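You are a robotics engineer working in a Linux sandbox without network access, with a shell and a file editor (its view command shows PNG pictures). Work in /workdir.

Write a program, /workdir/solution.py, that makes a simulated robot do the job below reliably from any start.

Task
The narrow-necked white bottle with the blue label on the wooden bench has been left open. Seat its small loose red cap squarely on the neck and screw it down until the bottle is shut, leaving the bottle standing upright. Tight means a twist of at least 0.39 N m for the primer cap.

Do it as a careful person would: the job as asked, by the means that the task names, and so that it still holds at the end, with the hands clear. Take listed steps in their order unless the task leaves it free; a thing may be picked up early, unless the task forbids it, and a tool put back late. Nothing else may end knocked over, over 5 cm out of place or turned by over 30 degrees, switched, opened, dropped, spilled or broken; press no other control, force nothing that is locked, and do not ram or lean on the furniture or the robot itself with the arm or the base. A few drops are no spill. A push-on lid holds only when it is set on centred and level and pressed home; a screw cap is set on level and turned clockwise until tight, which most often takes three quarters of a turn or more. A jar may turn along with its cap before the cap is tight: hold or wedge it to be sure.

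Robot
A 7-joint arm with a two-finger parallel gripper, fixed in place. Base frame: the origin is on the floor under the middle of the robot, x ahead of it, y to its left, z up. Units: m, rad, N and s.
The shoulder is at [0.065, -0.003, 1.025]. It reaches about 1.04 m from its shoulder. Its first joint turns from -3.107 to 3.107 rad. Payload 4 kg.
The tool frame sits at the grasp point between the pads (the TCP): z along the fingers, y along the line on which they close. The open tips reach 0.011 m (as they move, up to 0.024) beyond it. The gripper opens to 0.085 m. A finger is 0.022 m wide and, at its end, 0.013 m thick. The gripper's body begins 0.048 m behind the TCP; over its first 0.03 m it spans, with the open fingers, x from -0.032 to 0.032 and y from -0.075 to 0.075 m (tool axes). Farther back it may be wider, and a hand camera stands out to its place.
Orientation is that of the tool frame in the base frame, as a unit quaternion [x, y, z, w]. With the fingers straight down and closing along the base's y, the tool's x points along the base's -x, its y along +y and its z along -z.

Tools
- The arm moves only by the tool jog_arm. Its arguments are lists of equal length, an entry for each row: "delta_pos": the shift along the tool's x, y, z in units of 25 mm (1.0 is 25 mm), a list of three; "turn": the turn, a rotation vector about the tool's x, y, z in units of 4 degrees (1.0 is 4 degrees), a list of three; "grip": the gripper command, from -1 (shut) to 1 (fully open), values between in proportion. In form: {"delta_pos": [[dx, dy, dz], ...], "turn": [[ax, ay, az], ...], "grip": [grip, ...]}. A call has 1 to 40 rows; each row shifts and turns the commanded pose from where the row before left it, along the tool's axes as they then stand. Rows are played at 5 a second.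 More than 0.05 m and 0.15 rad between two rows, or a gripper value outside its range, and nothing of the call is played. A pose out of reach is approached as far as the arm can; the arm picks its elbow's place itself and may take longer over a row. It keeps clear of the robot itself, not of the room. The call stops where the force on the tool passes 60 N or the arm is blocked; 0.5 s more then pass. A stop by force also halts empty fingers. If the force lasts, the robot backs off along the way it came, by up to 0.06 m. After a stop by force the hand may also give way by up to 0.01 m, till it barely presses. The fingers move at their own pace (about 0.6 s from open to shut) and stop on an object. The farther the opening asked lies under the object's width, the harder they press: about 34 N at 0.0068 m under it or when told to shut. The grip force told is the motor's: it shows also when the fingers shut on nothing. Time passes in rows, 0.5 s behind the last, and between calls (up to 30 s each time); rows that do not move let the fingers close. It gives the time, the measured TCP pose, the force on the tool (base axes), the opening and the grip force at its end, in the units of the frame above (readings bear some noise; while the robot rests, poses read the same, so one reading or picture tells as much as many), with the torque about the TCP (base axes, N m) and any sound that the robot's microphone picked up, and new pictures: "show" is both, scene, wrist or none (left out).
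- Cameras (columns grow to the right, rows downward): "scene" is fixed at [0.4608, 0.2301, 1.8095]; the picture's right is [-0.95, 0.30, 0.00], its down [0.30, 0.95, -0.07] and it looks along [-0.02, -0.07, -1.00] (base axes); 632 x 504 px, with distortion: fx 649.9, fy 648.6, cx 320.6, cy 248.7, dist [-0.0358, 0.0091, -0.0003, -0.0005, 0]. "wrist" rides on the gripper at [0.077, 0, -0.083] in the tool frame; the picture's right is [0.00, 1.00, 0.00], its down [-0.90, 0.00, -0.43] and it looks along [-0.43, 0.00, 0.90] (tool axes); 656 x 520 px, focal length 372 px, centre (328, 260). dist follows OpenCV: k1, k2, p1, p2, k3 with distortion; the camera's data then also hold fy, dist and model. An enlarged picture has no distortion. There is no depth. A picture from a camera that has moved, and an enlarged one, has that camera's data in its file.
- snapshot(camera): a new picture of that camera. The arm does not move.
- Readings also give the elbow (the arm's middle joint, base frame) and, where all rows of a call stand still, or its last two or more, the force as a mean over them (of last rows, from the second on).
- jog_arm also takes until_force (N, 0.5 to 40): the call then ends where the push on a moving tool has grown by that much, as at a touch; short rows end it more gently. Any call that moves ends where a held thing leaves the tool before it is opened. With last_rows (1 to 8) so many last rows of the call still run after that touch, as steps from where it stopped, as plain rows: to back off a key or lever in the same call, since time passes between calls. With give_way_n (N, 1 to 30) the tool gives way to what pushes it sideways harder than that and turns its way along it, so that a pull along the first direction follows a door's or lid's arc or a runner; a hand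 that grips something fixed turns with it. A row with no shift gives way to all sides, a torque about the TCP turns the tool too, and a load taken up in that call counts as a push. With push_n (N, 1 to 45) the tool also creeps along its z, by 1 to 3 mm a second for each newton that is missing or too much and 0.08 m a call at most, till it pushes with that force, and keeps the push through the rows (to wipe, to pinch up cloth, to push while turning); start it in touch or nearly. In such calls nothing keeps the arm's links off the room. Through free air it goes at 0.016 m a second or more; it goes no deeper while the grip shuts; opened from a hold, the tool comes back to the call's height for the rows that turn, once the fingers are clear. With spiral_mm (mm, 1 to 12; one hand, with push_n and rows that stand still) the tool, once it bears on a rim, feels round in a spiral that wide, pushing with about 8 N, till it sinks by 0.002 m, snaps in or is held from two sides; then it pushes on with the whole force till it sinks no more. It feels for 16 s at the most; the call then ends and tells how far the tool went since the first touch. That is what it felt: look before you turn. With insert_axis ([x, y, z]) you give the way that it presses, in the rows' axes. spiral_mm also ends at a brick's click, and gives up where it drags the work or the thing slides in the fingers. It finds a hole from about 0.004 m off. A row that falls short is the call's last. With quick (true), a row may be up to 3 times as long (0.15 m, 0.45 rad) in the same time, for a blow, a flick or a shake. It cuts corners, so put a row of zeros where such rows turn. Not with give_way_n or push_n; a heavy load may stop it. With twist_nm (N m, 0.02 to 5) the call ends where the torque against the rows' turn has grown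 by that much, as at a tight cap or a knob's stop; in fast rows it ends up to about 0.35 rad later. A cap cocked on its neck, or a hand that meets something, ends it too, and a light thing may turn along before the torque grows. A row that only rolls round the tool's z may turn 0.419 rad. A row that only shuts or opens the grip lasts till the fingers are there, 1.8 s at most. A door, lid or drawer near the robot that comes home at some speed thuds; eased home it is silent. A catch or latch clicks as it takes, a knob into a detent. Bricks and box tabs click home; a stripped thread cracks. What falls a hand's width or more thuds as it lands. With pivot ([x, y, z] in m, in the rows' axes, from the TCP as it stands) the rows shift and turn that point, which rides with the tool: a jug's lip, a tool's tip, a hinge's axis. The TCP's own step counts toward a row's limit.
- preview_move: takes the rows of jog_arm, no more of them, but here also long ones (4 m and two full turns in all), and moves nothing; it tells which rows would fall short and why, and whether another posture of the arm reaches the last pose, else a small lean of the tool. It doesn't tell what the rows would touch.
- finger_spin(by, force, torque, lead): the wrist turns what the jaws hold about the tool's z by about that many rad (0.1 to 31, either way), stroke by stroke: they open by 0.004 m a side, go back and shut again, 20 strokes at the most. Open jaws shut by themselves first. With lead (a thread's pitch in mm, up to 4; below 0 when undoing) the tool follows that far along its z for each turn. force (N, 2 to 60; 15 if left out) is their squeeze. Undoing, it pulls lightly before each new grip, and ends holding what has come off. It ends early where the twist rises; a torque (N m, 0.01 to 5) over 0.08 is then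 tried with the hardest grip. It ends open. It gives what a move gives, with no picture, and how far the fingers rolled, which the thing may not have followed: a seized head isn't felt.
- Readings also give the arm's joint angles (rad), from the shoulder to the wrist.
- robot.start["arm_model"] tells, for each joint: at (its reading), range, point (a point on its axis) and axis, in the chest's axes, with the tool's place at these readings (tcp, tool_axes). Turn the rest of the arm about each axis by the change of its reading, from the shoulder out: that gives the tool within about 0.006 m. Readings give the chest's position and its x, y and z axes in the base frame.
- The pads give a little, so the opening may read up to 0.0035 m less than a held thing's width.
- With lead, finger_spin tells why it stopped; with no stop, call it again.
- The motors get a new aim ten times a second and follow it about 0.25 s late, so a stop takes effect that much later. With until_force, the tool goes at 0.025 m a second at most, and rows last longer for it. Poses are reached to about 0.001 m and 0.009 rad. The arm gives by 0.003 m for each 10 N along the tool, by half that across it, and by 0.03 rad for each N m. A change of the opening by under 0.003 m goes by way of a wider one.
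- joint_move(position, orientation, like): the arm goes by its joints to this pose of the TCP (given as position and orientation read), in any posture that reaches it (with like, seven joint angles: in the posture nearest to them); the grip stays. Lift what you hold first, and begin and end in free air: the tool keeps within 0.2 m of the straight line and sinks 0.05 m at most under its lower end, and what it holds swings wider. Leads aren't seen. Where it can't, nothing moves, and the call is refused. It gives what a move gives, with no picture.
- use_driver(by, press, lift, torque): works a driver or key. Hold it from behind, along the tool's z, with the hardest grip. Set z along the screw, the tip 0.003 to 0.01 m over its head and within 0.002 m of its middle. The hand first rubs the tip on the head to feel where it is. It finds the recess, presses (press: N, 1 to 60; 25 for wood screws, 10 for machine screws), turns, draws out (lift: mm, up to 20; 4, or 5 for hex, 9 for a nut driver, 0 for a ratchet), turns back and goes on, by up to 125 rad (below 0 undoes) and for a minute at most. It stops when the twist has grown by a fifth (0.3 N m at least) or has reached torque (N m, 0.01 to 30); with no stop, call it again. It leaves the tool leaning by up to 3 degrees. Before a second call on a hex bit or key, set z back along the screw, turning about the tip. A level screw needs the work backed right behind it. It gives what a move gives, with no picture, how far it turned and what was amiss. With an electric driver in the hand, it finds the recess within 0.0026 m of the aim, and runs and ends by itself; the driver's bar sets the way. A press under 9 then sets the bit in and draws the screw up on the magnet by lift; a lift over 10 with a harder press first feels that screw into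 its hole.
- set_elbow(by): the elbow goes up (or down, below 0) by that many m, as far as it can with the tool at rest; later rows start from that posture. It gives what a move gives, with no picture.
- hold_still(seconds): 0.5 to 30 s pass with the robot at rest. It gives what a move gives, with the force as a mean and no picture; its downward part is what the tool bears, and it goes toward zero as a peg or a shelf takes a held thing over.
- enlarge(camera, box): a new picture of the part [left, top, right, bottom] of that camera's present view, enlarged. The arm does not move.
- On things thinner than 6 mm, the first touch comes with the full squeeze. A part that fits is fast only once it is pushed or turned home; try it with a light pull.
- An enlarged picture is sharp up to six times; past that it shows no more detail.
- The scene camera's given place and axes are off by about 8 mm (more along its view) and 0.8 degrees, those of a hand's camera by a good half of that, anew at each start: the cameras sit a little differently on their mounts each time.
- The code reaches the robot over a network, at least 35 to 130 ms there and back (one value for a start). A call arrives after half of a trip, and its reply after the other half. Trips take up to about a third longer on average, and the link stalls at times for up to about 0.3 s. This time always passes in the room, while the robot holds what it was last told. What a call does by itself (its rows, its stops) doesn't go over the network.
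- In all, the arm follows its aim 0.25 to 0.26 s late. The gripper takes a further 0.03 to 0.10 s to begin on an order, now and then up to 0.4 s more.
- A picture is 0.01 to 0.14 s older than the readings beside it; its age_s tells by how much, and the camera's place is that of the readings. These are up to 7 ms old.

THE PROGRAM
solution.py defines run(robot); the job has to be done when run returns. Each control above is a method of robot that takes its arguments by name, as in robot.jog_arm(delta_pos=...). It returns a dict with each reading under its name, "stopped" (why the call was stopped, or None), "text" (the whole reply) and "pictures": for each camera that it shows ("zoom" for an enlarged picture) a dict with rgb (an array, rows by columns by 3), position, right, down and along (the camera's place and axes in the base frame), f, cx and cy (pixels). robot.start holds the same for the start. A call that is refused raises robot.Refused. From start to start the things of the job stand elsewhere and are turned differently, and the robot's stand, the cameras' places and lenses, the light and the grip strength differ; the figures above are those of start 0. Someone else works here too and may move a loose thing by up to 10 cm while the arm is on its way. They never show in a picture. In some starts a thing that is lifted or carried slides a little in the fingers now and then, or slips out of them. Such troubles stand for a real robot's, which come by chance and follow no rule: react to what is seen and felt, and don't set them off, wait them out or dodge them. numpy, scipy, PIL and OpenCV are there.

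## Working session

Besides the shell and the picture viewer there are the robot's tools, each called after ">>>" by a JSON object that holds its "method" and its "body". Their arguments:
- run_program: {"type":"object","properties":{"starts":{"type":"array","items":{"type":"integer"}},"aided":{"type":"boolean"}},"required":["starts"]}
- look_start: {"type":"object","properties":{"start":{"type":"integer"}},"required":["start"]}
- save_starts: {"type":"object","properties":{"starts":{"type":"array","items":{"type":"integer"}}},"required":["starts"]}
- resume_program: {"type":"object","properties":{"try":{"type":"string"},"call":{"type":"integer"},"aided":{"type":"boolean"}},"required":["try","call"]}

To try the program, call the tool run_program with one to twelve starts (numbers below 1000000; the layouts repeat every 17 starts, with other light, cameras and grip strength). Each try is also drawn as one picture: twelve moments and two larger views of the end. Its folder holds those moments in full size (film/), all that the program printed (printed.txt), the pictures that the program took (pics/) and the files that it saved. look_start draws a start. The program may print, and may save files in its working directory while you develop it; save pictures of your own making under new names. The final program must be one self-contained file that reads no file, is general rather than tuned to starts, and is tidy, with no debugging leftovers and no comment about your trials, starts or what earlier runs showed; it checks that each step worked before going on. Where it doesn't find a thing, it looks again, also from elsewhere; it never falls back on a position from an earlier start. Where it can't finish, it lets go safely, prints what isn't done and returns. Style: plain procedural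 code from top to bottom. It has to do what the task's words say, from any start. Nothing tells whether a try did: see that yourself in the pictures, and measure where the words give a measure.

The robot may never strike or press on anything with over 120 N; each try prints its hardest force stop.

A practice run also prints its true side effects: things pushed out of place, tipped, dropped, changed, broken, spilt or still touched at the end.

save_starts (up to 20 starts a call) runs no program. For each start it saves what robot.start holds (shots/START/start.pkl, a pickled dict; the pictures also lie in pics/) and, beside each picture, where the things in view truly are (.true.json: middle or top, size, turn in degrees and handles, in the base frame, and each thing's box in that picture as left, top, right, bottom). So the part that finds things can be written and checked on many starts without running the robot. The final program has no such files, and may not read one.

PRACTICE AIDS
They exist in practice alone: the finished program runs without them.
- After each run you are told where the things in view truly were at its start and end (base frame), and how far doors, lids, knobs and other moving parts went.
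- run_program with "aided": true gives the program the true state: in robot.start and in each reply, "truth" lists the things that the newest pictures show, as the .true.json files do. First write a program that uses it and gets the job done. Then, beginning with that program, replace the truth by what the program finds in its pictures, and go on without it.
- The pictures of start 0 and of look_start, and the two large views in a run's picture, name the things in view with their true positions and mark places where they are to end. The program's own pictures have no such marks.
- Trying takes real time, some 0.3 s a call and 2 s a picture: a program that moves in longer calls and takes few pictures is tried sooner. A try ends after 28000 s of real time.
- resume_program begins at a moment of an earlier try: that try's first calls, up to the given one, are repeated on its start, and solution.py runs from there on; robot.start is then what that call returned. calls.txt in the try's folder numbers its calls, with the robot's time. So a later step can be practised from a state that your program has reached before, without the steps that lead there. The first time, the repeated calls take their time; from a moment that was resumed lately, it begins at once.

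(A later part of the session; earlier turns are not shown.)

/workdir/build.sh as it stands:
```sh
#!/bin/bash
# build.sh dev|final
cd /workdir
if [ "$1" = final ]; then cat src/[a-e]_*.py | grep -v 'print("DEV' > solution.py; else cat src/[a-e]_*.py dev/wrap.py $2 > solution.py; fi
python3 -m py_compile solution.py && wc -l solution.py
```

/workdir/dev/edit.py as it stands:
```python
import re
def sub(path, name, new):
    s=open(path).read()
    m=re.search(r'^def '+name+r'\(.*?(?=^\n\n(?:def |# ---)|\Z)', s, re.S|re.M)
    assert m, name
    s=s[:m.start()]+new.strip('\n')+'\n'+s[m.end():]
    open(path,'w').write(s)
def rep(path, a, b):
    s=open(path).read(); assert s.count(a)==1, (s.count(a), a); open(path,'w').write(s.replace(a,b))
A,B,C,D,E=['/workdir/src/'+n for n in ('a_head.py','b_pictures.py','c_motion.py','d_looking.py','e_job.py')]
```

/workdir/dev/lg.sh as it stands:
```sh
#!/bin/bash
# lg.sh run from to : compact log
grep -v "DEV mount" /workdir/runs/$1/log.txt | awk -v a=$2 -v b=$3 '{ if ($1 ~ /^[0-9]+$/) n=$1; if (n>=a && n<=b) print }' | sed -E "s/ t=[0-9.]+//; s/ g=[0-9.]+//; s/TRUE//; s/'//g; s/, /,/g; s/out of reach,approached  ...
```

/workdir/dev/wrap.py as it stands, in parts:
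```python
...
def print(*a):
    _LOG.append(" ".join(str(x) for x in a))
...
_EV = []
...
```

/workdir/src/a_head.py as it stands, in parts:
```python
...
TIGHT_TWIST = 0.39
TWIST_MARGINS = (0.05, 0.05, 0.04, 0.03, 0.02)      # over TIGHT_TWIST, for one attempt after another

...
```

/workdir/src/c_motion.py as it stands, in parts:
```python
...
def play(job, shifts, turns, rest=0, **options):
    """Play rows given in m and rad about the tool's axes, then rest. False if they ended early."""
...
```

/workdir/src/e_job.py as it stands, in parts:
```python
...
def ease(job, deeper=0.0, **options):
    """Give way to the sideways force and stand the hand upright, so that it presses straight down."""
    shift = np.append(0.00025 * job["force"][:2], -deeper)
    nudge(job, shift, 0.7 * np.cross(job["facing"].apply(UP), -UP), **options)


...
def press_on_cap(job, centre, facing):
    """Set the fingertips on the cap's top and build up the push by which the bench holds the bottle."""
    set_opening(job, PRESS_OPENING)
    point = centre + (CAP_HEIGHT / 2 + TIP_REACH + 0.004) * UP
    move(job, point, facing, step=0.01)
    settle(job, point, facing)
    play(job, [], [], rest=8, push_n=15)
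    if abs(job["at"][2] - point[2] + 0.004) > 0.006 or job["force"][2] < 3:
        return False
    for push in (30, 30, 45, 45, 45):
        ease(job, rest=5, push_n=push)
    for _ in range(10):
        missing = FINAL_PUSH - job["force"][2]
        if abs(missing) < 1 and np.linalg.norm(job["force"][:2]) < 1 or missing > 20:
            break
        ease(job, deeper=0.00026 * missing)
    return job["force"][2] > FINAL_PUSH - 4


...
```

>>> {"method": "run_program", "body": {"starts": [27,22], "aided": true}}

```text
start 27: the program ran to its end; ended at 196 s after 141 calls; force stops 0; side effects: none; picture: runs/019_start27/film.png
truly, at the start (base frame, m): primer bottle middle [0.465, 0.219, 0.934], turned -84.0 degrees; primer cap middle [0.551, 0.17, 0.858], turned -45.0 degrees; wiping rag middle [0.718, 0.107, 0.851]; rubber stamp middle [0.657, 0.347, 0.889], turned -45.0 degrees; cement pot middle [0.587, 0.417, 0.875], turned -45.0 degrees; roughed shoe middle [0.826, 0.285, 0.998], turned -135.0 degrees
truly, at the end (base frame, m): primer bottle middle [0.464, 0.219, 0.934], turned -85.0 degrees; primer cap middle [0.464, 0.219, 1.014], turned 141.0 degrees; rubber stamp middle [0.657, 0.347, 0.889], turned -45.0 degrees; cement pot middle [0.587, 0.417, 0.875], turned -45.0 degrees; roughed shoe middle [0.826, 0.285, 0.998], turned -135.0 degrees; wiping rag middle [0.718, 0.107, 0.851]; measuring beaker middle [0.439, 0.552, 0.897], turned -45.0 degrees
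truly, parts that move: bench scale tare button slides from 0 (shut) to 2 (open) mm: -0 at the start, -0 to -0 on the way, -0 at the end
running at 18 N [0.04, 0.04, 0.02, ('mean', np.float64(0.018))]
running at 55 N True 0.005 [(0.09, 55), (0.02, 55), (0.04, 54), (0.06, 54), (0.06, 53), (0.04, 54)] 0.008
0.12 ran None 53.7
0.09 ran None 52.5
0.07 ran None 54.1
0.05 ran None 51.8
['Not done: experiment over.'] calls 141 {} ['134:rise:stopped in row 3: the held thing left the tool; the commanded pose is ']

start 22: the program ran to its end; ended at 236 s after 166 calls; force stops 0; side effects: none; picture: runs/019_start22/film.png
truly, at the start (base frame, m): primer bottle middle [0.275, 0.335, 0.934], turned -136.0 degrees; right-foot shoe sole middle [0.165, 0.526, 0.86], turned -42.0 degrees; measuring beaker middle [0.419, 0.501, 0.897], turned -45.0 degrees
truly, at the end (base frame, m): primer bottle middle [0.276, 0.33, 0.934], turned -137.0 degrees; primer cap middle [0.276, 0.33, 1.015], turned 174.0 degrees; measuring beaker middle [0.419, 0.501, 0.897], turned -45.0 degrees; right-foot shoe sole middle [0.165, 0.526, 0.86], turned -42.0 degrees; cement pot middle [0.551, 0.453, 0.875], turned -45.0 degrees
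truly, parts that move: bench scale tare button slides from 0 (shut) to 2 (open) mm: -0 at the start, -0 to -0 on the way, -0 at the end
running at 18 N [-0.03, 0.04, 0.03, ('mean', np.float64(0.012))]
running at 55 N True -0.003 [(0.03, 57), (0.06, 58), (0.06, 55), (-0.01, 55), (0.04, 56), (0.04, 55)] 0.017
0.12 ran None 55.8
0.09 ran None 52.0
0.07 ran None 54.1
0.05 stopped stopped in row 3: the torque grew by the amount asked; the commanded pose is now the measured one 5.1
['Not done: experiment over.'] calls 166 {} []
```

```bash
cd /workdir && dev/lg.sh 018_start24 96 146 200; echo; dev/lg.sh 018_start25 90 112 200; echo;  dev/lg.sh 018_start28 92 108 200
```

```text
96 run_down>set_opening  p=[0.3747,0.2959,1.0319] yaw=119.7 lean=[-0.1  0.1] F=[0.04,-0.21,0.23] T=[0.01,-0.02,0.01] w=0.0555 J=[0.83,0.31,0.11,1.53,-0.04,1.3,-1.77]
97 travel>rise>move  p=[0.376,0.2966,1.0781] yaw=119.7 lean=[-0.   0.2] F=[0.4,1.6,-0.1] T=[0.03,-0.01,0.01] w=0.0555 J=[0.83,0.29,0.11,1.41,-0.03,1.44,-1.77]
98 see_capped_neck>travel>move  p=[0.3391,0.3268,1.0786] yaw=137.4 lean=[ 0.1 -0.1] F=[0.35,0.04,-0.03] T=[0.0,0.0,-0.02] w=0.0555 J=[0.88,0.28,0.03,1.42,-0.01,1.44,-1.6]
99 over_capped_neck>see_capped_neck>close_up enlarge  [(bottle,[0.373,0.296,0.934],90.0,0),(cap,[0.373,0.296,1.014],79.0,0)]
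100 see_capped_neck>travel>move  p=[0.3756,0.2952,1.0786] yaw=137.4 lean=[ 0.1 -0.1] F=[-0.05,-0.43,0.03] T=[0.01,0.0,0.02] w=0.0555 J=[0.79,0.29,0.06,1.41,-0.01,1.44,-1.48]
101 over_capped_neck>see_capped_neck>close_up enlarge  [(bottle,[0.373,0.296,0.934],90.0,0),(cap,[0.373,0.296,1.014],79.0,0)]
DEV capped [0.3739 0.2964 1.0152] over mouth [-0.38  0.19 -3.13] 0.06
102 tighten>press_on_cap>set_opening  p=[0.3755,0.2952,1.0786] yaw=137.4 lean=[ 0.1 -0.1] F=[0.0,0.08,-0.08] T=[0.0,0.03,0.02] w=0.0162 J=[0.79,0.29,0.06,1.41,-0.01,1.44,-1.48]
103 tighten>press_on_cap>move  p=[0.3737,0.2974,1.0507] yaw=137.4 lean=[ 0.1 -0.1] F=[-0.07,0.23,-0.17] T=[0.03,-0.01,0.04] w=0.0162 J=[0.8,0.3,0.05,1.48,-0.01,1.36,-1.48]
104 press_on_cap>settle>nudge  p=[0.3742,0.2966,1.0505] yaw=137.4 lean=[ 0.1 -0.1] F=[-0.11,-0.01,0.09] T=[0.02,0.02,0.03] w=0.0162 J=[0.79,0.3,0.05,1.48,-0.01,1.36,-1.48]
105 press_on_cap>settle>nudge  p=[0.3736,0.2961,1.0503] yaw=137.4 lean=[ 0.1 -0.1] F=[0.13,-0.14,-0.1] T=[0.05,0.04,0.04] w=0.0162 J=[0.79,0.3,0.05,1.49,-0.01,1.36,-1.48]
106 tighten>press_on_cap {push_n: 15} p=[0.3737,0.2965,1.0457] yaw=137.4 lean=[0.3 0.1] F=[-0.65,-1.0,12.5] T=[-0.09,0.09,0.02] w=0.0162 J=[0.79,0.3,0.05,1.5,-0.01,1.34,-1.48]
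107 press_on_cap>ease>nudge {push_n: 30} p=[0.3733,0.2962,1.0453] yaw=137.4 lean=[0.3 0.4] F=[-2.43,-3.16,29.67] T=[-0.25,0.19,0.0] w=0.0165 J=[0.79,0.3,0.05,1.51,-0.02,1.33,-1.48]
108 press_on_cap>ease>nudge {push_n: 30} p=[0.3733,0.2956,1.0448] yaw=137.4 lean=[-0.1  0. ] F=[-2.92,-2.58,29.94] T=[-0.14,0.17,-0.01] w=0.0165 J=[0.79,0.3,0.05,1.5,-0.02,1.34,-1.48]
109 press_on_cap>ease>nudge {push_n: 45} p=[0.3729,0.2952,1.0445] yaw=137.5 lean=[0.5 0.6] F=[-3.7,-3.88,44.07] T=[-0.13,0.27,0.01] w=0.0175 J=[0.79,0.29,0.05,1.52,-0.02,1.32,-1.48]
110 press_on_cap>ease>nudge {push_n: 45} p=[0.3725,0.2948,1.0445] yaw=137.5 lean=[0.6 0.5] F=[-3.33,-3.31,44.89] T=[-0.13,0.13,0.04] w=0.0175 J=[0.79,0.29,0.05,1.52,-0.02,1.32,-1.48]
111 press_on_cap>ease>nudge {push_n: 45} p=[0.3726,0.2951,1.0445] yaw=137.5 lean=[0.3 0. ] F=[-1.85,-2.21,45.0] T=[-0.16,0.1,-0.02] w=0.0175 J=[0.79,0.3,0.05,1.51,-0.01,1.33,-1.48]
112 press_on_cap>ease>nudge  p=[0.3724,0.2947,1.0444] yaw=137.5 lean=[0.4 0.3] F=[-1.31,-1.5,48.04] T=[-0.04,0.06,0.02] w=0.018 J=[0.79,0.29,0.05,1.52,-0.02,1.33,-1.48]
113 press_on_cap>ease>nudge  p=[0.3722,0.2946,1.0444] yaw=137.5 lean=[0.4 0.3] F=[-0.84,-0.86,50.98] T=[-0.01,0.06,0.0] w=0.018 J=[0.79,0.29,0.05,1.52,-0.01,1.33,-1.48]
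114 press_on_cap>ease>nudge  p=[0.3727,0.2949,1.0443] yaw=137.5 lean=[0. 0.] F=[-1.37,-0.97,52.8] T=[-0.04,0.09,0.01] w=0.018 J=[0.79,0.3,0.05,1.5,-0.02,1.34,-1.48]
115 press_on_cap>ease>nudge  p=[0.3725,0.2949,1.0444] yaw=137.5 lean=[ 0.1 -0. ] F=[-1.1,-0.89,55.03] T=[-0.02,0.08,-0.04] w=0.0178 J=[0.79,0.3,0.05,1.51,-0.01,1.34,-1.48]
116 press_on_cap>ease>nudge  p=[0.3721,0.2947,1.0444] yaw=137.5 lean=[0.1 0.1] F=[0.63,-0.63,52.56] T=[-0.01,0.03,0.0] w=0.0178 J=[0.79,0.3,0.05,1.51,-0.01,1.33,-1.48]
117 press_on_cap>ease>nudge  p=[0.3725,0.295,1.0444] yaw=137.2 lean=[-0.  -0.1] F=[-0.15,-0.57,54.42] T=[-0.04,0.05,0.11] w=0.0178 J=[0.79,0.3,0.05,1.5,-0.02,1.34,-1.48]
118 tighten>twist {twist_nm: 0.44} p=[0.3725,0.2951,1.0442] yaw=123.3 lean=[-0.3  0.2] F=[-0.5,0.4,55.6] T=[-0.08,0.09,0.4] w=0.018 J=[0.82,0.3,0.1,1.5,-0.04,1.34,-1.71]
DEV tight False 0.05 0.4 0.018
119 tighten>rise>move  p=[0.3698,0.2907,1.0565] yaw=122.6 lean=[-1.8 -1.4] F=[0.4,-0.7,0.3] T=[-0.01,0.01,0.01] w=0.015 J=[0.82,0.31,0.1,1.46,-0.03,1.42,-1.72]
    !! stopped in row 3: the held thing left the tool
120 tighten>set_opening  p=[0.3696,0.2906,1.0573] yaw=122.6 lean=[-1.8 -1.4] F=[0.07,0.16,-0.23] T=[-0.02,0.01,0.01] w=0.0551 J=[0.82,0.31,0.1,1.45,-0.03,1.42,-1.72]
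121 travel>rise>move  p=[0.3694,0.2908,1.0789] yaw=122.6 lean=[-1.8 -1.4] F=[-0.1,-0.2,0.8] T=[0.0,-0.02,0.0] w=0.0551 J=[0.82,0.3,0.1,1.4,-0.03,1.48,-1.72]
122 see_capped_neck>travel>move  p=[0.3408,0.3256,1.0779] yaw=137.3 lean=[ 0.  -0.3] F=[0.0,-0.09,0.26] T=[-0.02,-0.03,0.01] w=0.0551 J=[0.88,0.29,0.03,1.42,-0.0,1.44,-1.6]
123 over_capped_neck>see_capped_neck>close_up enlarge  [(bottle,[0.374,0.297,0.934],86.0,0),(cap,[0.374,0.297,1.014],65.0,0)]
124 see_capped_neck>travel>move  p=[0.3743,0.2974,1.078] yaw=137.4 lean=[-0.1  0.1] F=[0.18,-0.19,-0.08] T=[0.01,-0.04,-0.01] w=0.0551 J=[0.79,0.29,0.05,1.41,-0.02,1.44,-1.48]
125 over_capped_neck>see_capped_neck>close_up enlarge  [(bottle,[0.374,0.297,0.934],86.0,0),(cap,[0.374,0.297,1.014],65.0,0)]
DEV capped [0.3744 0.2968 1.0146] over mouth [ 0.48  0.47 -3.67] 0.05
126 tighten>press_on_cap>set_opening  p=[0.3742,0.2974,1.078] yaw=137.4 lean=[-0.1  0.1] F=[0.16,-0.09,0.2] T=[-0.06,0.0,0.0] w=0.0159 J=[0.79,0.29,0.05,1.41,-0.02,1.44,-1.48]
127 tighten>press_on_cap>move  p=[0.3749,0.297,1.0498] yaw=137.4 lean=[-0.1  0.1] F=[-0.08,-0.09,-0.19] T=[-0.01,0.01,-0.01] w=0.0159 J=[0.79,0.3,0.05,1.48,-0.02,1.35,-1.48]
128 press_on_cap>settle>nudge  p=[0.3739,0.2968,1.05] yaw=137.4 lean=[-0.1  0.1] F=[-0.12,-0.14,-0.18] T=[-0.05,-0.02,0.01] w=0.0159 J=[0.79,0.3,0.05,1.49,-0.02,1.35,-1.48]
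129 press_on_cap>settle>nudge  p=[0.3747,0.2967,1.0507] yaw=137.4 lean=[-0.1  0.1] F=[0.17,0.13,0.0] T=[0.02,0.0,-0.03] w=0.0159 J=[0.79,0.3,0.05,1.48,-0.02,1.36,-1.48]
130 tighten>press_on_cap {push_n: 15} p=[0.375,0.2968,1.0455] yaw=137.4 lean=[0.2 0.4] F=[-1.06,-1.21,12.34] T=[-0.08,0.04,0.0] w=0.0164 J=[0.79,0.3,0.05,1.5,-0.02,1.33,-1.48]
131 press_on_cap>ease>nudge {push_n: 30} p=[0.3753,0.2968,1.0452] yaw=137.4 lean=[0.4 0.5] F=[-2.44,-1.51,28.76] T=[-0.11,0.2,0.0] w=0.0164 J=[0.79,0.3,0.05,1.5,-0.02,1.33,-1.48]
132 press_on_cap>ease>nudge {push_n: 30} p=[0.3751,0.2967,1.0452] yaw=137.4 lean=[0.4 0.3] F=[-1.31,-0.85,29.87] T=[-0.08,0.09,-0.02] w=0.0164 J=[0.79,0.3,0.05,1.5,-0.02,1.33,-1.48]
133 press_on_cap>ease>nudge {push_n: 45} p=[0.3744,0.2963,1.0443] yaw=137.4 lean=[ 0.1 -0. ] F=[-3.47,-3.46,44.38] T=[-0.16,0.17,-0.01] w=0.0176 J=[0.79,0.3,0.05,1.5,-0.01,1.34,-1.48]
134 press_on_cap>ease>nudge {push_n: 45} p=[0.3735,0.2955,1.044] yaw=137.4 lean=[0.1 0.1] F=[-4.37,-4.22,44.68] T=[-0.17,0.21,0.0] w=0.0176 J=[0.79,0.3,0.05,1.5,-0.01,1.34,-1.48]
135 press_on_cap>ease>nudge {push_n: 45} p=[0.3733,0.295,1.0439] yaw=137.4 lean=[0.3 0.1] F=[-3.47,-3.41,44.91] T=[-0.09,0.15,-0.05] w=0.0176 J=[0.79,0.3,0.05,1.51,-0.01,1.33,-1.48]
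136 press_on_cap>ease>nudge  p=[0.3729,0.2944,1.0436] yaw=137.4 lean=[0.4 0.5] F=[-2.02,-1.93,48.46] T=[-0.05,0.09,0.01] w=0.0179 J=[0.79,0.29,0.05,1.52,-0.02,1.32,-1.48]
137 press_on_cap>ease>nudge  p=[0.373,0.2944,1.0436] yaw=137.4 lean=[0.4 0.3] F=[-1.77,-1.24,51.62] T=[-0.01,0.12,0.0] w=0.0186 J=[0.79,0.3,0.05,1.52,-0.02,1.32,-1.48]
138 press_on_cap>ease>nudge  p=[0.3732,0.2948,1.0435] yaw=137.4 lean=[-0.  -0.1] F=[-0.69,-2.02,51.88] T=[-0.08,0.03,-0.01] w=0.0186 J=[0.79,0.3,0.05,1.5,-0.02,1.34,-1.48]
139 press_on_cap>ease>nudge  p=[0.373,0.2946,1.0435] yaw=137.4 lean=[-0.1  0. ] F=[-0.68,-0.98,53.31] T=[-0.03,0.01,-0.02] w=0.0186 J=[0.79,0.3,0.05,1.51,-0.02,1.33,-1.48]
140 press_on_cap>ease>nudge  p=[0.373,0.2945,1.0435] yaw=137.4 lean=[0.  0.1] F=[-0.66,-1.17,54.47] T=[-0.04,0.02,-0.03] w=0.0186 J=[0.79,0.3,0.05,1.51,-0.02,1.33,-1.48]
141 press_on_cap>ease>nudge  p=[0.3729,0.2945,1.0435] yaw=137.4 lean=[0.2 0.2] F=[-0.93,-1.18,54.5] T=[0.01,0.07,0.02] w=0.0186 J=[0.79,0.3,0.05,1.51,-0.01,1.33,-1.48]
142 press_on_cap>ease>nudge  p=[0.3726,0.2944,1.0434] yaw=137.4 lean=[0.3 0.2] F=[0.6,-0.34,54.78] T=[0.03,0.0,-0.01] w=0.0186 J=[0.79,0.3,0.05,1.52,-0.01,1.33,-1.48]
143 tighten>twist {twist_nm: 0.44} p=[0.3736,0.2946,1.0455] yaw=134.7 lean=[0.3 0.2] F=[-1.0,-1.3,5.2] T=[0.0,0.0,0.03] w=0.015 J=[0.79,0.29,0.06,1.51,-0.02,1.33,-1.53]
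    !! stopped in row 3: the torque grew by the amount asked
DEV tight True 0.05 0.03 0.015
144 tighten>rise>move  p=[0.3718,0.295,1.0913] yaw=134.6 lean=[0.3 0.1] F=[0.6,-0.9,-0.4] T=[-0.01,0.02,0.0] w=0.0159 J=[0.8,0.27,0.06,1.39,-0.01,1.47,-1.53]
145 tighten>set_opening  p=[0.3718,0.295,1.0913] yaw=134.6 lean=[0.3 0.1] F=[0.08,-0.05,0.08] T=[0.02,0.01,0.0] w=0.0552 J=[0.8,0.27,0.06,1.39,-0.01,1.47,-1.53]
146 see_capped_neck>travel>move  p=[0.3433,0.3295,1.0785] yaw=134.6 lean=[-0.1  0. ] F=[-0.03,0.15,-0.06] T=[-0.01,-0.03,0.01] w=0.0552 J=[0.88,0.3,0.03,1.4,-0.01,1.45,-1.64]

90 over_capped_neck>see_capped_neck>close_up enlarge  [(bottle,[0.55,0.238,0.934],69.0,0),(cap,[0.55,0.238,1.014],80.0,0)]
DEV capped [0.5497 0.238  1.0129] over mouth [-0.28 -0.09 -4.28] 0.06
91 tighten>press_on_cap>set_opening  p=[0.5503,0.2367,1.0758] yaw=120.0 lean=[-0.1 -0.1] F=[-0.07,-0.01,-0.14] T=[-0.01,-0.03,-0.01] w=0.0159 J=[0.8,0.64,0.78,0.99,-0.43,1.66,-1.22]
92 tighten>press_on_cap>move  p=[0.5499,0.2385,1.049] yaw=120.0 lean=[-0.1 -0.1] F=[-0.13,-0.01,-0.01] T=[0.01,0.01,-0.01] w=0.0159 J=[0.83,0.65,0.79,1.06,-0.44,1.58,-1.2]
93 press_on_cap>settle>nudge  p=[0.5499,0.2385,1.049] yaw=120.0 lean=[-0.1 -0.1] F=[0.33,0.02,-0.05] T=[-0.01,-0.02,-0.03] w=0.0159 J=[0.83,0.65,0.79,1.06,-0.44,1.58,-1.2]
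94 press_on_cap>settle>nudge  p=[0.5495,0.2381,1.0482] yaw=120.0 lean=[-0.1 -0.1] F=[0.06,-0.24,-0.12] T=[-0.06,0.01,0.01] w=0.0159 J=[0.83,0.65,0.79,1.07,-0.44,1.58,-1.2]
95 tighten>press_on_cap {push_n: 15} p=[0.5498,0.2377,1.0456] yaw=120.1 lean=[0.4 0.2] F=[-1.68,-0.23,13.1] T=[-0.01,0.11,-0.03] w=0.0159 J=[0.83,0.64,0.79,1.09,-0.44,1.56,-1.19]
96 press_on_cap>ease>nudge {push_n: 30} p=[0.5496,0.2376,1.0453] yaw=120.1 lean=[0.7 0.4] F=[-2.62,-0.58,28.59] T=[-0.06,0.18,-0.01] w=0.0164 J=[0.83,0.64,0.79,1.1,-0.44,1.55,-1.19]
97 press_on_cap>ease>nudge {push_n: 30} p=[0.5497,0.2375,1.0453] yaw=120.3 lean=[0.4 0.2] F=[-1.2,0.06,29.77] T=[-0.04,0.06,-0.03] w=0.0164 J=[0.83,0.64,0.79,1.09,-0.44,1.56,-1.19]
98 press_on_cap>ease>nudge {push_n: 45} p=[0.5498,0.237,1.0459] yaw=120.1 lean=[0.3 0.3] F=[-2.36,-0.73,43.16] T=[-0.04,0.0,0.01] w=0.0165 J=[0.83,0.64,0.78,1.09,-0.44,1.56,-1.2]
    !! stopped in row 6: the force on the tool passed its limit at 60 N (the readings are from after the stop)
99 press_on_cap>ease>nudge {push_n: 45} p=[0.5497,0.2365,1.045] yaw=120.3 lean=[1.1 0.8] F=[-3.27,-0.68,33.0] T=[-0.11,0.33,-0.03] w=0.017 J=[0.83,0.63,0.78,1.11,-0.44,1.53,-1.19]
100 press_on_cap>ease>nudge {push_n: 45} p=[0.5499,0.2366,1.045] yaw=120.3 lean=[0.7 0.5] F=[-3.36,-0.31,44.62] T=[-0.05,0.19,-0.02] w=0.017 J=[0.82,0.64,0.78,1.1,-0.44,1.55,-1.19]
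101 press_on_cap>ease>nudge  p=[0.5499,0.2364,1.0449] yaw=120.4 lean=[0.5 0.5] F=[-2.78,0.14,48.29] T=[-0.01,0.11,-0.01] w=0.017 J=[0.82,0.64,0.78,1.1,-0.44,1.55,-1.19]
102 press_on_cap>ease>nudge  p=[0.5497,0.2366,1.0449] yaw=120.3 lean=[0.6 0.3] F=[-1.15,0.6,51.07] T=[0.05,0.04,0.04] w=0.017 J=[0.82,0.64,0.78,1.09,-0.44,1.55,-1.2]
103 press_on_cap>ease>nudge  p=[0.5495,0.2367,1.0448] yaw=120.3 lean=[0.6 0.2] F=[0.0,0.38,52.91] T=[0.09,-0.02,-0.02] w=0.0177 J=[0.83,0.64,0.78,1.09,-0.43,1.55,-1.2]
104 press_on_cap>ease>nudge  p=[0.5499,0.2369,1.0449] yaw=120.4 lean=[ 0.1 -0.1] F=[0.26,0.45,52.58] T=[0.12,-0.09,-0.04] w=0.0172 J=[0.82,0.65,0.77,1.08,-0.43,1.56,-1.2]
105 press_on_cap>ease>nudge  p=[0.5499,0.2369,1.0449] yaw=120.4 lean=[ 0.1 -0.1] F=[0.65,0.48,52.37] T=[0.11,-0.09,-0.05] w=0.0172 J=[0.82,0.65,0.77,1.08,-0.43,1.56,-1.2]
106 press_on_cap>ease>nudge  p=[0.5501,0.237,1.0448] yaw=120.4 lean=[ 0.1 -0.1] F=[-0.07,0.14,53.82] T=[0.06,-0.02,-0.03] w=0.0172 J=[0.82,0.65,0.77,1.08,-0.43,1.57,-1.2]
107 press_on_cap>ease>nudge  p=[0.5503,0.2372,1.045] yaw=120.4 lean=[ 0.1 -0.1] F=[-0.32,-0.11,55.52] T=[-0.01,0.02,-0.03] w=0.0172 J=[0.82,0.65,0.77,1.08,-0.43,1.57,-1.2]
108 tighten>twist {twist_nm: 0.44} p=[0.5507,0.2372,1.0449] yaw=106.3 lean=[-0.4 -0.1] F=[0.1,0.3,56.1] T=[0.04,0.01,0.36] w=0.0177 J=[0.83,0.66,0.82,1.06,-0.47,1.59,-1.42]
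DEV tight False 0.05 0.36 0.0177
109 tighten>rise>move  p=[0.5477,0.2382,1.0497] yaw=105.5 lean=[-2.4 -1.3] F=[-1.3,-0.8,-0.5] T=[-0.02,-0.03,0.01] w=0.0161 J=[0.81,0.69,0.81,1.0,-0.46,1.66,-1.45]
    !! stopped in row 3: the held thing left the tool
110 tighten>set_opening  p=[0.5478,0.2381,1.05] yaw=105.5 lean=[-2.4 -1.3] F=[-0.01,-0.19,0.1] T=[0.01,0.02,0.01] w=0.0547 J=[0.81,0.69,0.81,1.0,-0.46,1.66,-1.45]
111 travel>rise>move  p=[0.5463,0.2381,1.0783] yaw=105.5 lean=[-2.4 -1.3] F=[-0.1,0.4,-0.3] T=[0.0,0.0,0.0] w=0.0547 J=[0.79,0.68,0.8,0.92,-0.46,1.74,-1.47]
112 see_capped_neck>travel>move  p=[0.528,0.2764,1.0766] yaw=120.1 lean=[-0.1  0.1] F=[-0.25,0.46,-0.11] T=[0.01,0.01,0.01] w=0.0547 J=[0.87,0.63,0.75,0.99,-0.42,1.66,-1.31]

92 over_capped_neck>see_capped_neck>close_up enlarge  [(bottle,[0.409,0.259,0.934],37.0,0),(cap,[0.409,0.259,1.014],82.0,0)]
DEV capped [0.4092 0.2594 1.0132] over mouth [-1.09 -0.08 -4.22] 0.16
93 tighten>press_on_cap>set_opening  p=[0.4102,0.2582,1.0785] yaw=130.7 lean=[-0.  -0.1] F=[-0.11,-0.07,-0.18] T=[0.0,0.0,-0.03] w=0.0163 J=[0.9,0.3,0.38,1.41,-0.11,1.45,-1.39]
94 tighten>press_on_cap>move  p=[0.409,0.2601,1.0492] yaw=130.7 lean=[0.3 0.1] F=[0.36,0.13,-0.02] T=[-0.03,0.01,0.01] w=0.0163 J=[0.9,0.31,0.37,1.49,-0.11,1.36,-1.39]
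95 press_on_cap>settle>nudge  p=[0.4095,0.2594,1.0482] yaw=130.7 lean=[0.3 0.1] F=[0.0,-0.01,-0.01] T=[-0.03,0.03,-0.01] w=0.0163 J=[0.9,0.31,0.37,1.49,-0.11,1.35,-1.39]
96 tighten>press_on_cap {push_n: 15} p=[0.4099,0.2592,1.0455] yaw=130.7 lean=[0.4 0.4] F=[-0.84,-0.78,13.63] T=[-0.05,0.14,0.01] w=0.0163 J=[0.9,0.31,0.37,1.5,-0.11,1.34,-1.38]
97 press_on_cap>ease>nudge {push_n: 30} p=[0.4103,0.2596,1.0453] yaw=130.7 lean=[0.2 0.3] F=[-2.52,-1.69,29.32] T=[-0.12,0.2,-0.03] w=0.0168 J=[0.9,0.31,0.36,1.5,-0.11,1.34,-1.38]
98 press_on_cap>ease>nudge {push_n: 30} p=[0.4101,0.2594,1.0453] yaw=130.7 lean=[0.5 0.3] F=[-1.97,-1.37,29.79] T=[-0.14,0.22,0.0] w=0.0168 J=[0.9,0.31,0.36,1.5,-0.11,1.34,-1.38]
99 press_on_cap>ease>nudge {push_n: 45} p=[0.4102,0.2594,1.0452] yaw=130.7 lean=[0.3 0.4] F=[-2.16,-1.86,44.38] T=[-0.19,0.23,-0.01] w=0.0164 J=[0.9,0.31,0.36,1.5,-0.12,1.34,-1.38]
100 press_on_cap>ease>nudge {push_n: 45} p=[0.4102,0.2595,1.0452] yaw=130.8 lean=[0.4 0.2] F=[-2.04,-1.41,45.21] T=[-0.17,0.19,-0.04] w=0.0164 J=[0.9,0.32,0.36,1.5,-0.12,1.34,-1.38]
101 press_on_cap>ease>nudge {push_n: 45} p=[0.4102,0.2595,1.0451] yaw=130.8 lean=[0.  0.1] F=[-0.54,-0.91,44.77] T=[-0.09,0.07,-0.03] w=0.0164 J=[0.9,0.32,0.36,1.49,-0.11,1.35,-1.38]
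102 press_on_cap>ease>nudge  p=[0.4104,0.2596,1.0451] yaw=130.8 lean=[0.  0.1] F=[-1.37,-1.06,50.25] T=[-0.12,0.14,-0.03] w=0.0164 J=[0.89,0.32,0.36,1.49,-0.12,1.35,-1.38]
103 press_on_cap>ease>nudge  p=[0.4101,0.2595,1.0451] yaw=130.8 lean=[0.2 0.2] F=[-0.5,-1.01,50.38] T=[-0.08,0.12,0.0] w=0.0164 J=[0.9,0.32,0.36,1.5,-0.11,1.35,-1.38]
104 press_on_cap>ease>nudge  p=[0.4102,0.2592,1.046] yaw=130.8 lean=[-0.2 -0.2] F=[-1.1,-0.6,2.0] T=[0.01,0.0,-0.05] w=0.0168 J=[0.89,0.32,0.36,1.49,-0.11,1.36,-1.38]
    !! stopped in row 1: the force on the tool passed its limit at 60 N (the readings are from after the stop)
DEV tight False 0.05 -0.05 0.0168
105 tighten>rise>move  p=[0.4098,0.2583,1.0923] yaw=130.8 lean=[0.  0.1] F=[-0.1,0.4,-0.4] T=[0.05,-0.02,0.0] w=0.0162 J=[0.89,0.3,0.36,1.37,-0.1,1.49,-1.39]
106 tighten>set_opening  p=[0.4098,0.2583,1.0923] yaw=130.8 lean=[0.  0.1] F=[0.19,0.06,-0.2] T=[-0.01,-0.01,-0.01] w=0.0553 J=[0.89,0.3,0.36,1.37,-0.1,1.49,-1.39]
107 see_capped_neck>travel>move  p=[0.379,0.2939,1.0792] yaw=130.8 lean=[0.  0.1] F=[-0.36,0.12,0.04] T=[-0.02,0.0,0.02] w=0.0553 J=[0.98,0.3,0.33,1.41,-0.09,1.45,-1.51]
108 over_capped_neck>see_capped_neck>close_up enlarge  [(bottle,[0.41,0.259,0.934],37.0,0),(cap,[0.41,0.259,1.014],82.0,0)]
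```

```bash
cd /workdir && cat > dev/scan.py <<'EOF'
import re,glob,sys,ast,numpy as np
for f in sorted(glob.glob('/workdir/runs/*/log.txt')):
    if len(sys.argv)>1 and not any(a in f for a in sys.argv[1:]): continue
    last={}; ev=[]; gripped=False
    for l in open(f):
        if 'grip>set_opening' in l: gripped=True
        if 'TRUE' in l:
            for n,c,y,t in ast.literal_eval(l.split('TRUE')[1].strip()):
                c=np.array(c)
                if n in last and np.linalg.norm(c-last[n])>0.012 and (n=='bottle' or not gripped):
                    ev.append((l.split()[0],n,(c-last[n]).round(3).tolist()))
                last[n]=c
    if ev: print(f.split('/')[-2],ev)
EOF
python3 dev/scan.py; dev/lg.sh 018_start26 20 75 170 | cut -c1-170
```

```text
013_start16 [('40', 'bottle', [-0.029, -0.01, 0.0])]
20 travel>rise>move  p=[0.5222,0.3445,1.0879] yaw=-132.8 lean=[-0.  -4.5] F=[0.1,-0.6,0.8] T=[0.01,0.01,0.02] w=0.0851 J=[0.54,0.77,-0.46,0.63,0.38,1.84,0.03]
21 calibrate>travel>move  p=[0.5188,0.3187,1.0906] yaw=-92.0 lean=[17.3 -0.8] F=[-0.11,-0.01,-0.18] T=[0.02,-0.01,0.0] w=0.0851 J=[0.37,0.5,-0.63,1.2,0.55,1.37,0.56]
22 see_mouth>see_mouth_at>close_up enlarge  [(bottle,[0.522,0.338,0.934],-144.0,0),(cap,[0.622,0.17,0.858],-45.0,0)]
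DEV mouth [0.5213 0.339  1.0177]
23 calibrate>travel>move  p=[0.5244,0.3342,1.0618] yaw=-51.9 lean=[-3.6  4.7] F=[0.35,-0.06,-0.07] T=[0.04,-0.01,0.0] w=0.0851 J=[0.27,0.77,-0.81,0.84,0.44,1.67,1.38]
24 see_mouth>see_mouth_at>close_up enlarge  [(bottle,[0.522,0.338,0.934],-144.0,0),(cap,[0.622,0.17,0.858],-45.0,0)]
DEV mouth [0.5215 0.3385 1.0182]
DEV calibrated True [0.5215 0.3387 1.0176] [-4.2 -0.7  4.3] [ 0.14  0.   -0.09]
25 travel>rise>move  p=[0.5245,0.336,1.0889] yaw=-51.9 lean=[-3.5  4.8] F=[-0.5,0.0,1.3] T=[0.01,-0.01,0.03] w=0.0851 J=[0.31,0.77,-0.8,0.74,0.44,1.76,1.39]
26 look_from>travel>move  p=[0.5247,0.3337,1.1896] yaw=-24.1 lean=[8.  5.8] F=[-0.05,0.17,0.19] T=[0.0,-0.01,-0.01] w=0.0851 J=[0.37,0.66,-0.85,0.61,0.57,1.83,1.88]
27 find_cap>look_from>snapshot snapshot  [(bottle,[0.522,0.338,0.934],-144.0,0),(cap,[0.622,0.17,0.858],-45.0,0)]
28 cap_in_view>see_loose_cap>close_up enlarge  [(bottle,[0.522,0.338,0.934],-144.0,0),(cap,[0.622,0.17,0.858],-45.0,0)]
DEV hollow 0.99
DEV loose cap [0.623  0.1725 0.8576] [0. 0. 1.] 0.09
29 pick_cap>travel>move  p=[0.6243,0.1719,1.0979] yaw=48.0 lean=[0.9 0.2] F=[0.04,0.06,-0.18] T=[-0.02,0.0,0.0] w=0.0851 J=[0.3,0.72,0.0,0.64,0.0,1.77,-2.6]
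30 pick_cap>travel>move  p=[0.6242,0.1718,1.0983] yaw=48.0 lean=[0.9 0.2] F=[0.46,0.27,0.09] T=[0.0,0.02,0.03] w=0.0851 J=[0.3,0.72,0.0,0.64,0.0,1.77,-2.6]
31 put_cap_on>pick_cap>snapshot snapshot  [(bottle,[0.522,0.338,0.934],-144.0,0),(cap,[0.622,0.17,0.858],-45.0,0)]
32 cap_in_view>see_loose_cap>close_up enlarge  [(bottle,[0.522,0.338,0.934],-144.0,0),(cap,[0.622,0.17,0.858],-45.0,0)]
DEV hollow 0.98
DEV loose cap [0.622  0.1712 0.8576] [0. 0. 1.] 0.07
33 put_cap_on>pick_cap>move {until_force: 4} p=[0.6233,0.1713,0.9087] yaw=48.1 lean=[ 0.4 -0.1] F=[0.39,0.23,-0.05] T=[0.01,0.02,0.0] w=0.055 J=[0.29,0.77,-0.01,1.16,0.01
34 pick_cap>see_loose_cap>close_up enlarge  [(bottle,[0.522,0.338,0.934],-144.0,0),(cap,[0.622,0.17,0.858],-45.0,0)]
DEV hollow 1.0
DEV loose cap [0.6223 0.1706 0.8576] [0. 0. 1.] 0.04
35 pick_cap>grip>move {until_force: 5} p=[0.6216,0.1696,0.8731] yaw=48.2 lean=[-0.2  0.2] F=[0.02,0.08,-0.26] T=[-0.01,-0.01,0.0] w=0.055 J=[0.29,0.8,-0.0,1.21,-0.0,1.13,
36 grip>settle>nudge  p=[0.622,0.1706,0.8752] yaw=48.2 lean=[-0.2  0.2] F=[0.29,-0.13,0.07] T=[-0.01,0.0,0.01] w=0.055 J=[0.29,0.8,-0.0,1.2,-0.0,1.14,-2.59]
37 pick_cap>grip>set_opening  p=[0.622,0.1706,0.875] yaw=48.2 lean=[-0.2  0.2] F=[-0.15,-0.09,-0.02] T=[0.0,0.03,-0.03] w=0.0316 J=[0.29,0.8,-0.0,1.2,-0.0,1.14,-2.59]
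38 travel>rise>move  p=[0.6194,0.1729,1.0865] yaw=48.2 lean=[-0.2  0.2] F=[0.8,-0.3,0.1] T=[-0.02,0.01,-0.04] w=0.0316 J=[0.31,0.72,0.04,0.68,-0.03,1.74,-2.59]
39 over_mouth>travel>move  p=[0.5305,0.356,1.0855] yaw=67.8 lean=[-0.1  0.1] F=[-0.34,0.26,-0.2] T=[0.01,0.03,0.02] w=0.0316 J=[0.63,0.73,-0.04,0.66,0.03,1.75,-2.62]
40 see_mouth>see_mouth_at>close_up enlarge  [(bottle,[0.522,0.338,0.934],-144.0,0),(cap,[0.53,0.356,1.069],-25.0,0)]
DEV mouth [0.5218 0.339  1.0176]
41 seat_cap>see_held_cap>close_up enlarge  [(bottle,[0.522,0.338,0.934],-144.0,0),(cap,[0.53,0.356,1.069],-26.0,0)]
DEV held [-0.78  0.14 17.51] 0.2 [0.5306 0.3568 1.068 ] 3e-05
42 seat_cap>lower_onto_neck>move {until_force: 3} p=[0.5238,0.3371,1.0524] yaw=66.7 lean=[-0.1 -0.1] F=[-0.11,0.13,-0.15] T=[-0.01,-0.04,0.02] w=0.0316 J=[0.61,0.67,-0.04
43 lower_onto_neck>settle>nudge  p=[0.5206,0.3382,1.0494] yaw=66.7 lean=[-0.1 -0.1] F=[0.07,0.47,-0.2] T=[-0.04,0.0,0.01] w=0.0316 J=[0.61,0.66,-0.04,0.9,0.03,1.58,-2.62]
44 lower_onto_neck>settle>nudge  p=[0.5209,0.3392,1.0494] yaw=66.7 lean=[-0.1 -0.1] F=[-0.51,0.3,0.03] T=[-0.02,0.0,0.02] w=0.0316 J=[0.61,0.66,-0.04,0.9,0.03,1.58,-2.62]
45 lower_onto_neck>settle>nudge  p=[0.5218,0.3387,1.0492] yaw=66.7 lean=[-0.1 -0.1] F=[-0.25,0.12,-0.07] T=[-0.01,0.02,0.02] w=0.0316 J=[0.61,0.66,-0.04,0.9,0.03,1.58,-2.
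46 lower_onto_neck>settle>nudge  p=[0.521,0.3392,1.0492] yaw=66.7 lean=[-0.1 -0.1] F=[0.12,0.07,-0.14] T=[0.0,0.02,0.03] w=0.0316 J=[0.61,0.66,-0.04,0.9,0.03,1.58,-2.62]
47 lower_onto_neck>settle>nudge  p=[0.5222,0.3381,1.0483] yaw=66.7 lean=[-0.1 -0.1] F=[0.1,-0.17,0.01] T=[-0.03,-0.02,-0.02] w=0.0316 J=[0.61,0.66,-0.04,0.9,0.03,1.58,-2.
48 lower_onto_neck>settle>nudge  p=[0.5222,0.3382,1.0485] yaw=66.7 lean=[-0.1 -0.1] F=[0.32,0.13,-0.26] T=[-0.01,-0.01,0.01] w=0.0316 J=[0.61,0.66,-0.04,0.9,0.03,1.58,-2.
49 seat_cap>lower_onto_neck>nudge  p=[0.5222,0.3382,1.0484] yaw=66.7 lean=[-0.1 -0.1] F=[-0.07,-0.06,-0.09] T=[0.02,0.02,-0.03] w=0.0316 J=[0.61,0.66,-0.04,0.9,0.03,1.58,
50 seat_cap>lower_onto_neck>nudge  p=[0.522,0.3385,1.0475] yaw=66.7 lean=[-0.1 -0.1] F=[0.0,-0.04,-0.07] T=[-0.01,0.01,0.0] w=0.0316 J=[0.61,0.66,-0.04,0.9,0.03,1.58,-2.6
51 seat_cap>lower_onto_neck>nudge  p=[0.5223,0.3381,1.046] yaw=66.7 lean=[-0.1 -0.1] F=[-0.01,-0.2,-0.09] T=[-0.01,-0.03,0.0] w=0.0316 J=[0.61,0.66,-0.04,0.91,0.03,1.57,-
52 seat_cap>lower_onto_neck>nudge  p=[0.521,0.3389,1.0444] yaw=66.7 lean=[-0.1 -0.1] F=[0.06,0.19,-0.08] T=[0.0,0.02,0.02] w=0.0316 J=[0.61,0.66,-0.04,0.92,0.02,1.56,-2.6
53 seat_cap>lower_onto_neck>nudge  p=[0.5209,0.339,1.0432] yaw=66.7 lean=[-0.1 -0.1] F=[-0.35,-0.03,-0.1] T=[-0.03,0.05,-0.01] w=0.0316 J=[0.61,0.66,-0.04,0.92,0.02,1.56,
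54 seat_cap>lower_onto_neck>nudge  p=[0.5213,0.3375,1.0427] yaw=66.7 lean=[-0.1 -0.1] F=[-0.49,0.19,0.75] T=[0.01,-0.02,0.01] w=0.0316 J=[0.61,0.66,-0.04,0.92,0.02,1.56,-
55 seat_cap>lower_onto_neck>nudge  p=[0.5213,0.3376,1.0427] yaw=66.7 lean=[-0.1  0.1] F=[-0.41,-0.39,2.94] T=[0.05,0.0,-0.02] w=0.0316 J=[0.61,0.66,-0.04,0.93,0.02,1.55,-
DEV lowered 0.4 [-0.41 -0.39  2.94] [0.5216 0.3382 1.0431]
56 seat_cap>lower_onto_neck>mean_torque {seconds: 0.5} p=[0.5213,0.3375,1.0427] yaw=66.7 lean=[-0.1  0.1] F=[-0.07,0.0,3.14] T=[0.0,-0.01,-0.01] w=0.0316 J=[0.61,0.66,-0.
57 seat_cap>lower_onto_neck>mean_torque {seconds: 0.5} p=[0.5213,0.3375,1.0427] yaw=66.7 lean=[-0.1  0.1] F=[-0.01,0.2,2.89] T=[0.01,-0.02,0.03] w=0.0316 J=[0.61,0.66,-0.
58 seat_cap>lower_onto_neck>mean_torque {seconds: 0.5} p=[0.5213,0.3375,1.0427] yaw=66.7 lean=[-0.1  0.1] F=[-0.03,0.36,3.06] T=[0.04,-0.02,-0.01] w=0.0316 J=[0.61,0.66,-
59 seat_cap>lower_onto_neck>mean_torque {seconds: 0.5} p=[0.5214,0.3375,1.0427] yaw=66.7 lean=[-0.1  0.1] F=[-0.31,0.11,3.08] T=[-0.02,-0.02,0.0] w=0.0316 J=[0.61,0.66,-0
60 seat_cap>lower_onto_neck>nudge  p=[0.5213,0.3373,1.0446] yaw=66.7 lean=[-0.1 -0.1] F=[0.25,-0.3,0.23] T=[-0.02,-0.01,0.01] w=0.0316 J=[0.6,0.66,-0.07,0.92,0.04,1.56,-2
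61 seat_cap>lower_onto_neck>mean_torque {seconds: 0.5} p=[0.5213,0.3373,1.0446] yaw=66.7 lean=[-0.1 -0.1] F=[0.18,0.04,0.22] T=[-0.01,0.0,0.0] w=0.0316 J=[0.6,0.66,-0.07,
62 seat_cap>lower_onto_neck>mean_torque {seconds: 0.5} p=[0.5213,0.3373,1.0446] yaw=66.7 lean=[-0.1 -0.1] F=[0.14,-0.15,-0.33] T=[0.0,-0.03,0.01] w=0.0316 J=[0.6,0.66,-0.
63 seat_cap>lower_onto_neck>mean_torque {seconds: 0.5} p=[0.5213,0.3373,1.0446] yaw=66.7 lean=[-0.1 -0.1] F=[0.18,0.08,0.02] T=[0.03,0.0,0.01] w=0.0316 J=[0.6,0.66,-0.07,
64 seat_cap>lower_onto_neck>mean_torque {seconds: 0.5} p=[0.5213,0.3373,1.0446] yaw=66.7 lean=[-0.1 -0.1] F=[-0.27,-0.3,0.17] T=[0.01,0.0,0.04] w=0.0316 J=[0.6,0.66,-0.07
65 lower_onto_neck>settle>nudge  p=[0.522,0.338,1.046] yaw=66.7 lean=[-0.1 -0.1] F=[0.32,-0.26,0.0] T=[-0.02,0.03,0.02] w=0.0316 J=[0.6,0.66,-0.07,0.91,0.04,1.57,-2.63]
66 seat_cap>lower_onto_neck>nudge  p=[0.5222,0.339,1.0452] yaw=66.7 lean=[-0.1 -0.1] F=[0.07,-0.04,-0.18] T=[-0.01,-0.01,-0.02] w=0.0316 J=[0.6,0.67,-0.07,0.91,0.04,1.57,
67 seat_cap>lower_onto_neck>nudge  p=[0.521,0.3387,1.0443] yaw=66.7 lean=[-0.1 -0.1] F=[-0.33,0.07,-0.26] T=[-0.03,0.02,0.03] w=0.0316 J=[0.6,0.66,-0.07,0.92,0.04,1.56,-2
68 seat_cap>lower_onto_neck>nudge  p=[0.521,0.3386,1.0424] yaw=66.7 lean=[-0.1 -0.1] F=[-0.01,-0.02,1.02] T=[-0.01,-0.04,-0.01] w=0.0316 J=[0.6,0.66,-0.07,0.92,0.04,1.56,
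69 seat_cap>lower_onto_neck>nudge  p=[0.5217,0.3382,1.0415] yaw=66.7 lean=[-0.1 -0.1] F=[-0.01,0.22,0.2] T=[-0.01,-0.02,0.0] w=0.0316 J=[0.6,0.66,-0.07,0.92,0.04,1.56,-2.
70 seat_cap>lower_onto_neck>nudge  p=[0.5216,0.3379,1.0396] yaw=66.7 lean=[-0.1 -0.1] F=[-0.2,0.34,-0.29] T=[-0.03,0.0,-0.02] w=0.0316 J=[0.6,0.66,-0.07,0.93,0.04,1.55,-2
71 seat_cap>lower_onto_neck>nudge  p=[0.5217,0.338,1.0386] yaw=66.7 lean=[-0.1 -0.1] F=[0.08,-0.22,-0.21] T=[-0.02,0.01,0.01] w=0.0316 J=[0.6,0.66,-0.07,0.93,0.04,1.55,-2
72 seat_cap>lower_onto_neck>nudge  p=[0.5217,0.338,1.0386] yaw=66.7 lean=[-0.1 -0.1] F=[0.09,-0.25,0.04] T=[0.01,0.0,0.0] w=0.0316 J=[0.6,0.66,-0.07,0.93,0.04,1.55,-2.63]
73 seat_cap>lower_onto_neck>nudge  p=[0.5224,0.3378,1.0377] yaw=66.7 lean=[-0.1 -0.1] F=[0.24,-0.18,-0.34] T=[-0.01,0.01,0.03] w=0.0316 J=[0.6,0.67,-0.07,0.93,0.04,1.54,-
74 seat_cap>lower_onto_neck>nudge  p=[0.5227,0.3379,1.0365] yaw=66.7 lean=[-0.1 -0.1] F=[0.04,0.02,-0.14] T=[0.0,0.02,0.01] w=0.0316 J=[0.6,0.67,-0.07,0.94,0.04,1.54,-2.6
75 seat_cap>lower_onto_neck>nudge  p=[0.5223,0.3377,1.0352] yaw=66.7 lean=[-0.1 -0.1] F=[-0.42,-0.31,0.0] T=[-0.01,0.02,-0.03] w=0.0316 J=[0.6,0.67,-0.07,0.94,0.04,1.54,-
```

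```bash
cd /workdir && python3 - <<'EOF'
exec(open('/workdir/dev/edit.py').read())
rep(A,"TWIST_MARGINS = (0.05, 0.05, 0.04, 0.03, 0.02)      #","TWIST_MARGINS = (0.08, 0.05, 0.05, 0.04, 0.03, 0.02)      #")
rep(E,"""        ease(job, deeper=0.00026 * missing)
    return""","""        ease(job, deeper=0.00026 * missing)
    play(job, [], [], rest=10)
    return""")
EOF
cat > dev/x_move.py <<'EOF'

_rng = np.random.default_rng()
def _shift():
    a = _rng.uniform(0, 6.28)
    return _rng.choice([0.015, 0.04, 0.07, 0.1, 0.1]) * np.array([np.cos(a), np.sin(a), 0])
_done = set()
def _before(name, nth=1):
    f = globals()[name]
    n = [0]
    def _g(job, *a, **k):
        n[0] += 1
        if n[0] == nth:
            s = _shift()
            print("INJECT", name, s.round(3)); _EV.append(f"inj {name} {np.linalg.norm(s):.2f}")
            if name == "pick_cap":
                a = (a[0] + s, a[1])
            else:
                job["mouth"] = job["mouth"] + s
        return f(job, *a, **k)
    globals()[name] = _g
_before("see_mouth", 3); _before("pick_cap"); _before("seat_cap"); _before("run_down"); _before("tighten")
EOF
./build.sh dev dev/x_move.py
```

```text
1077 solution.py
```

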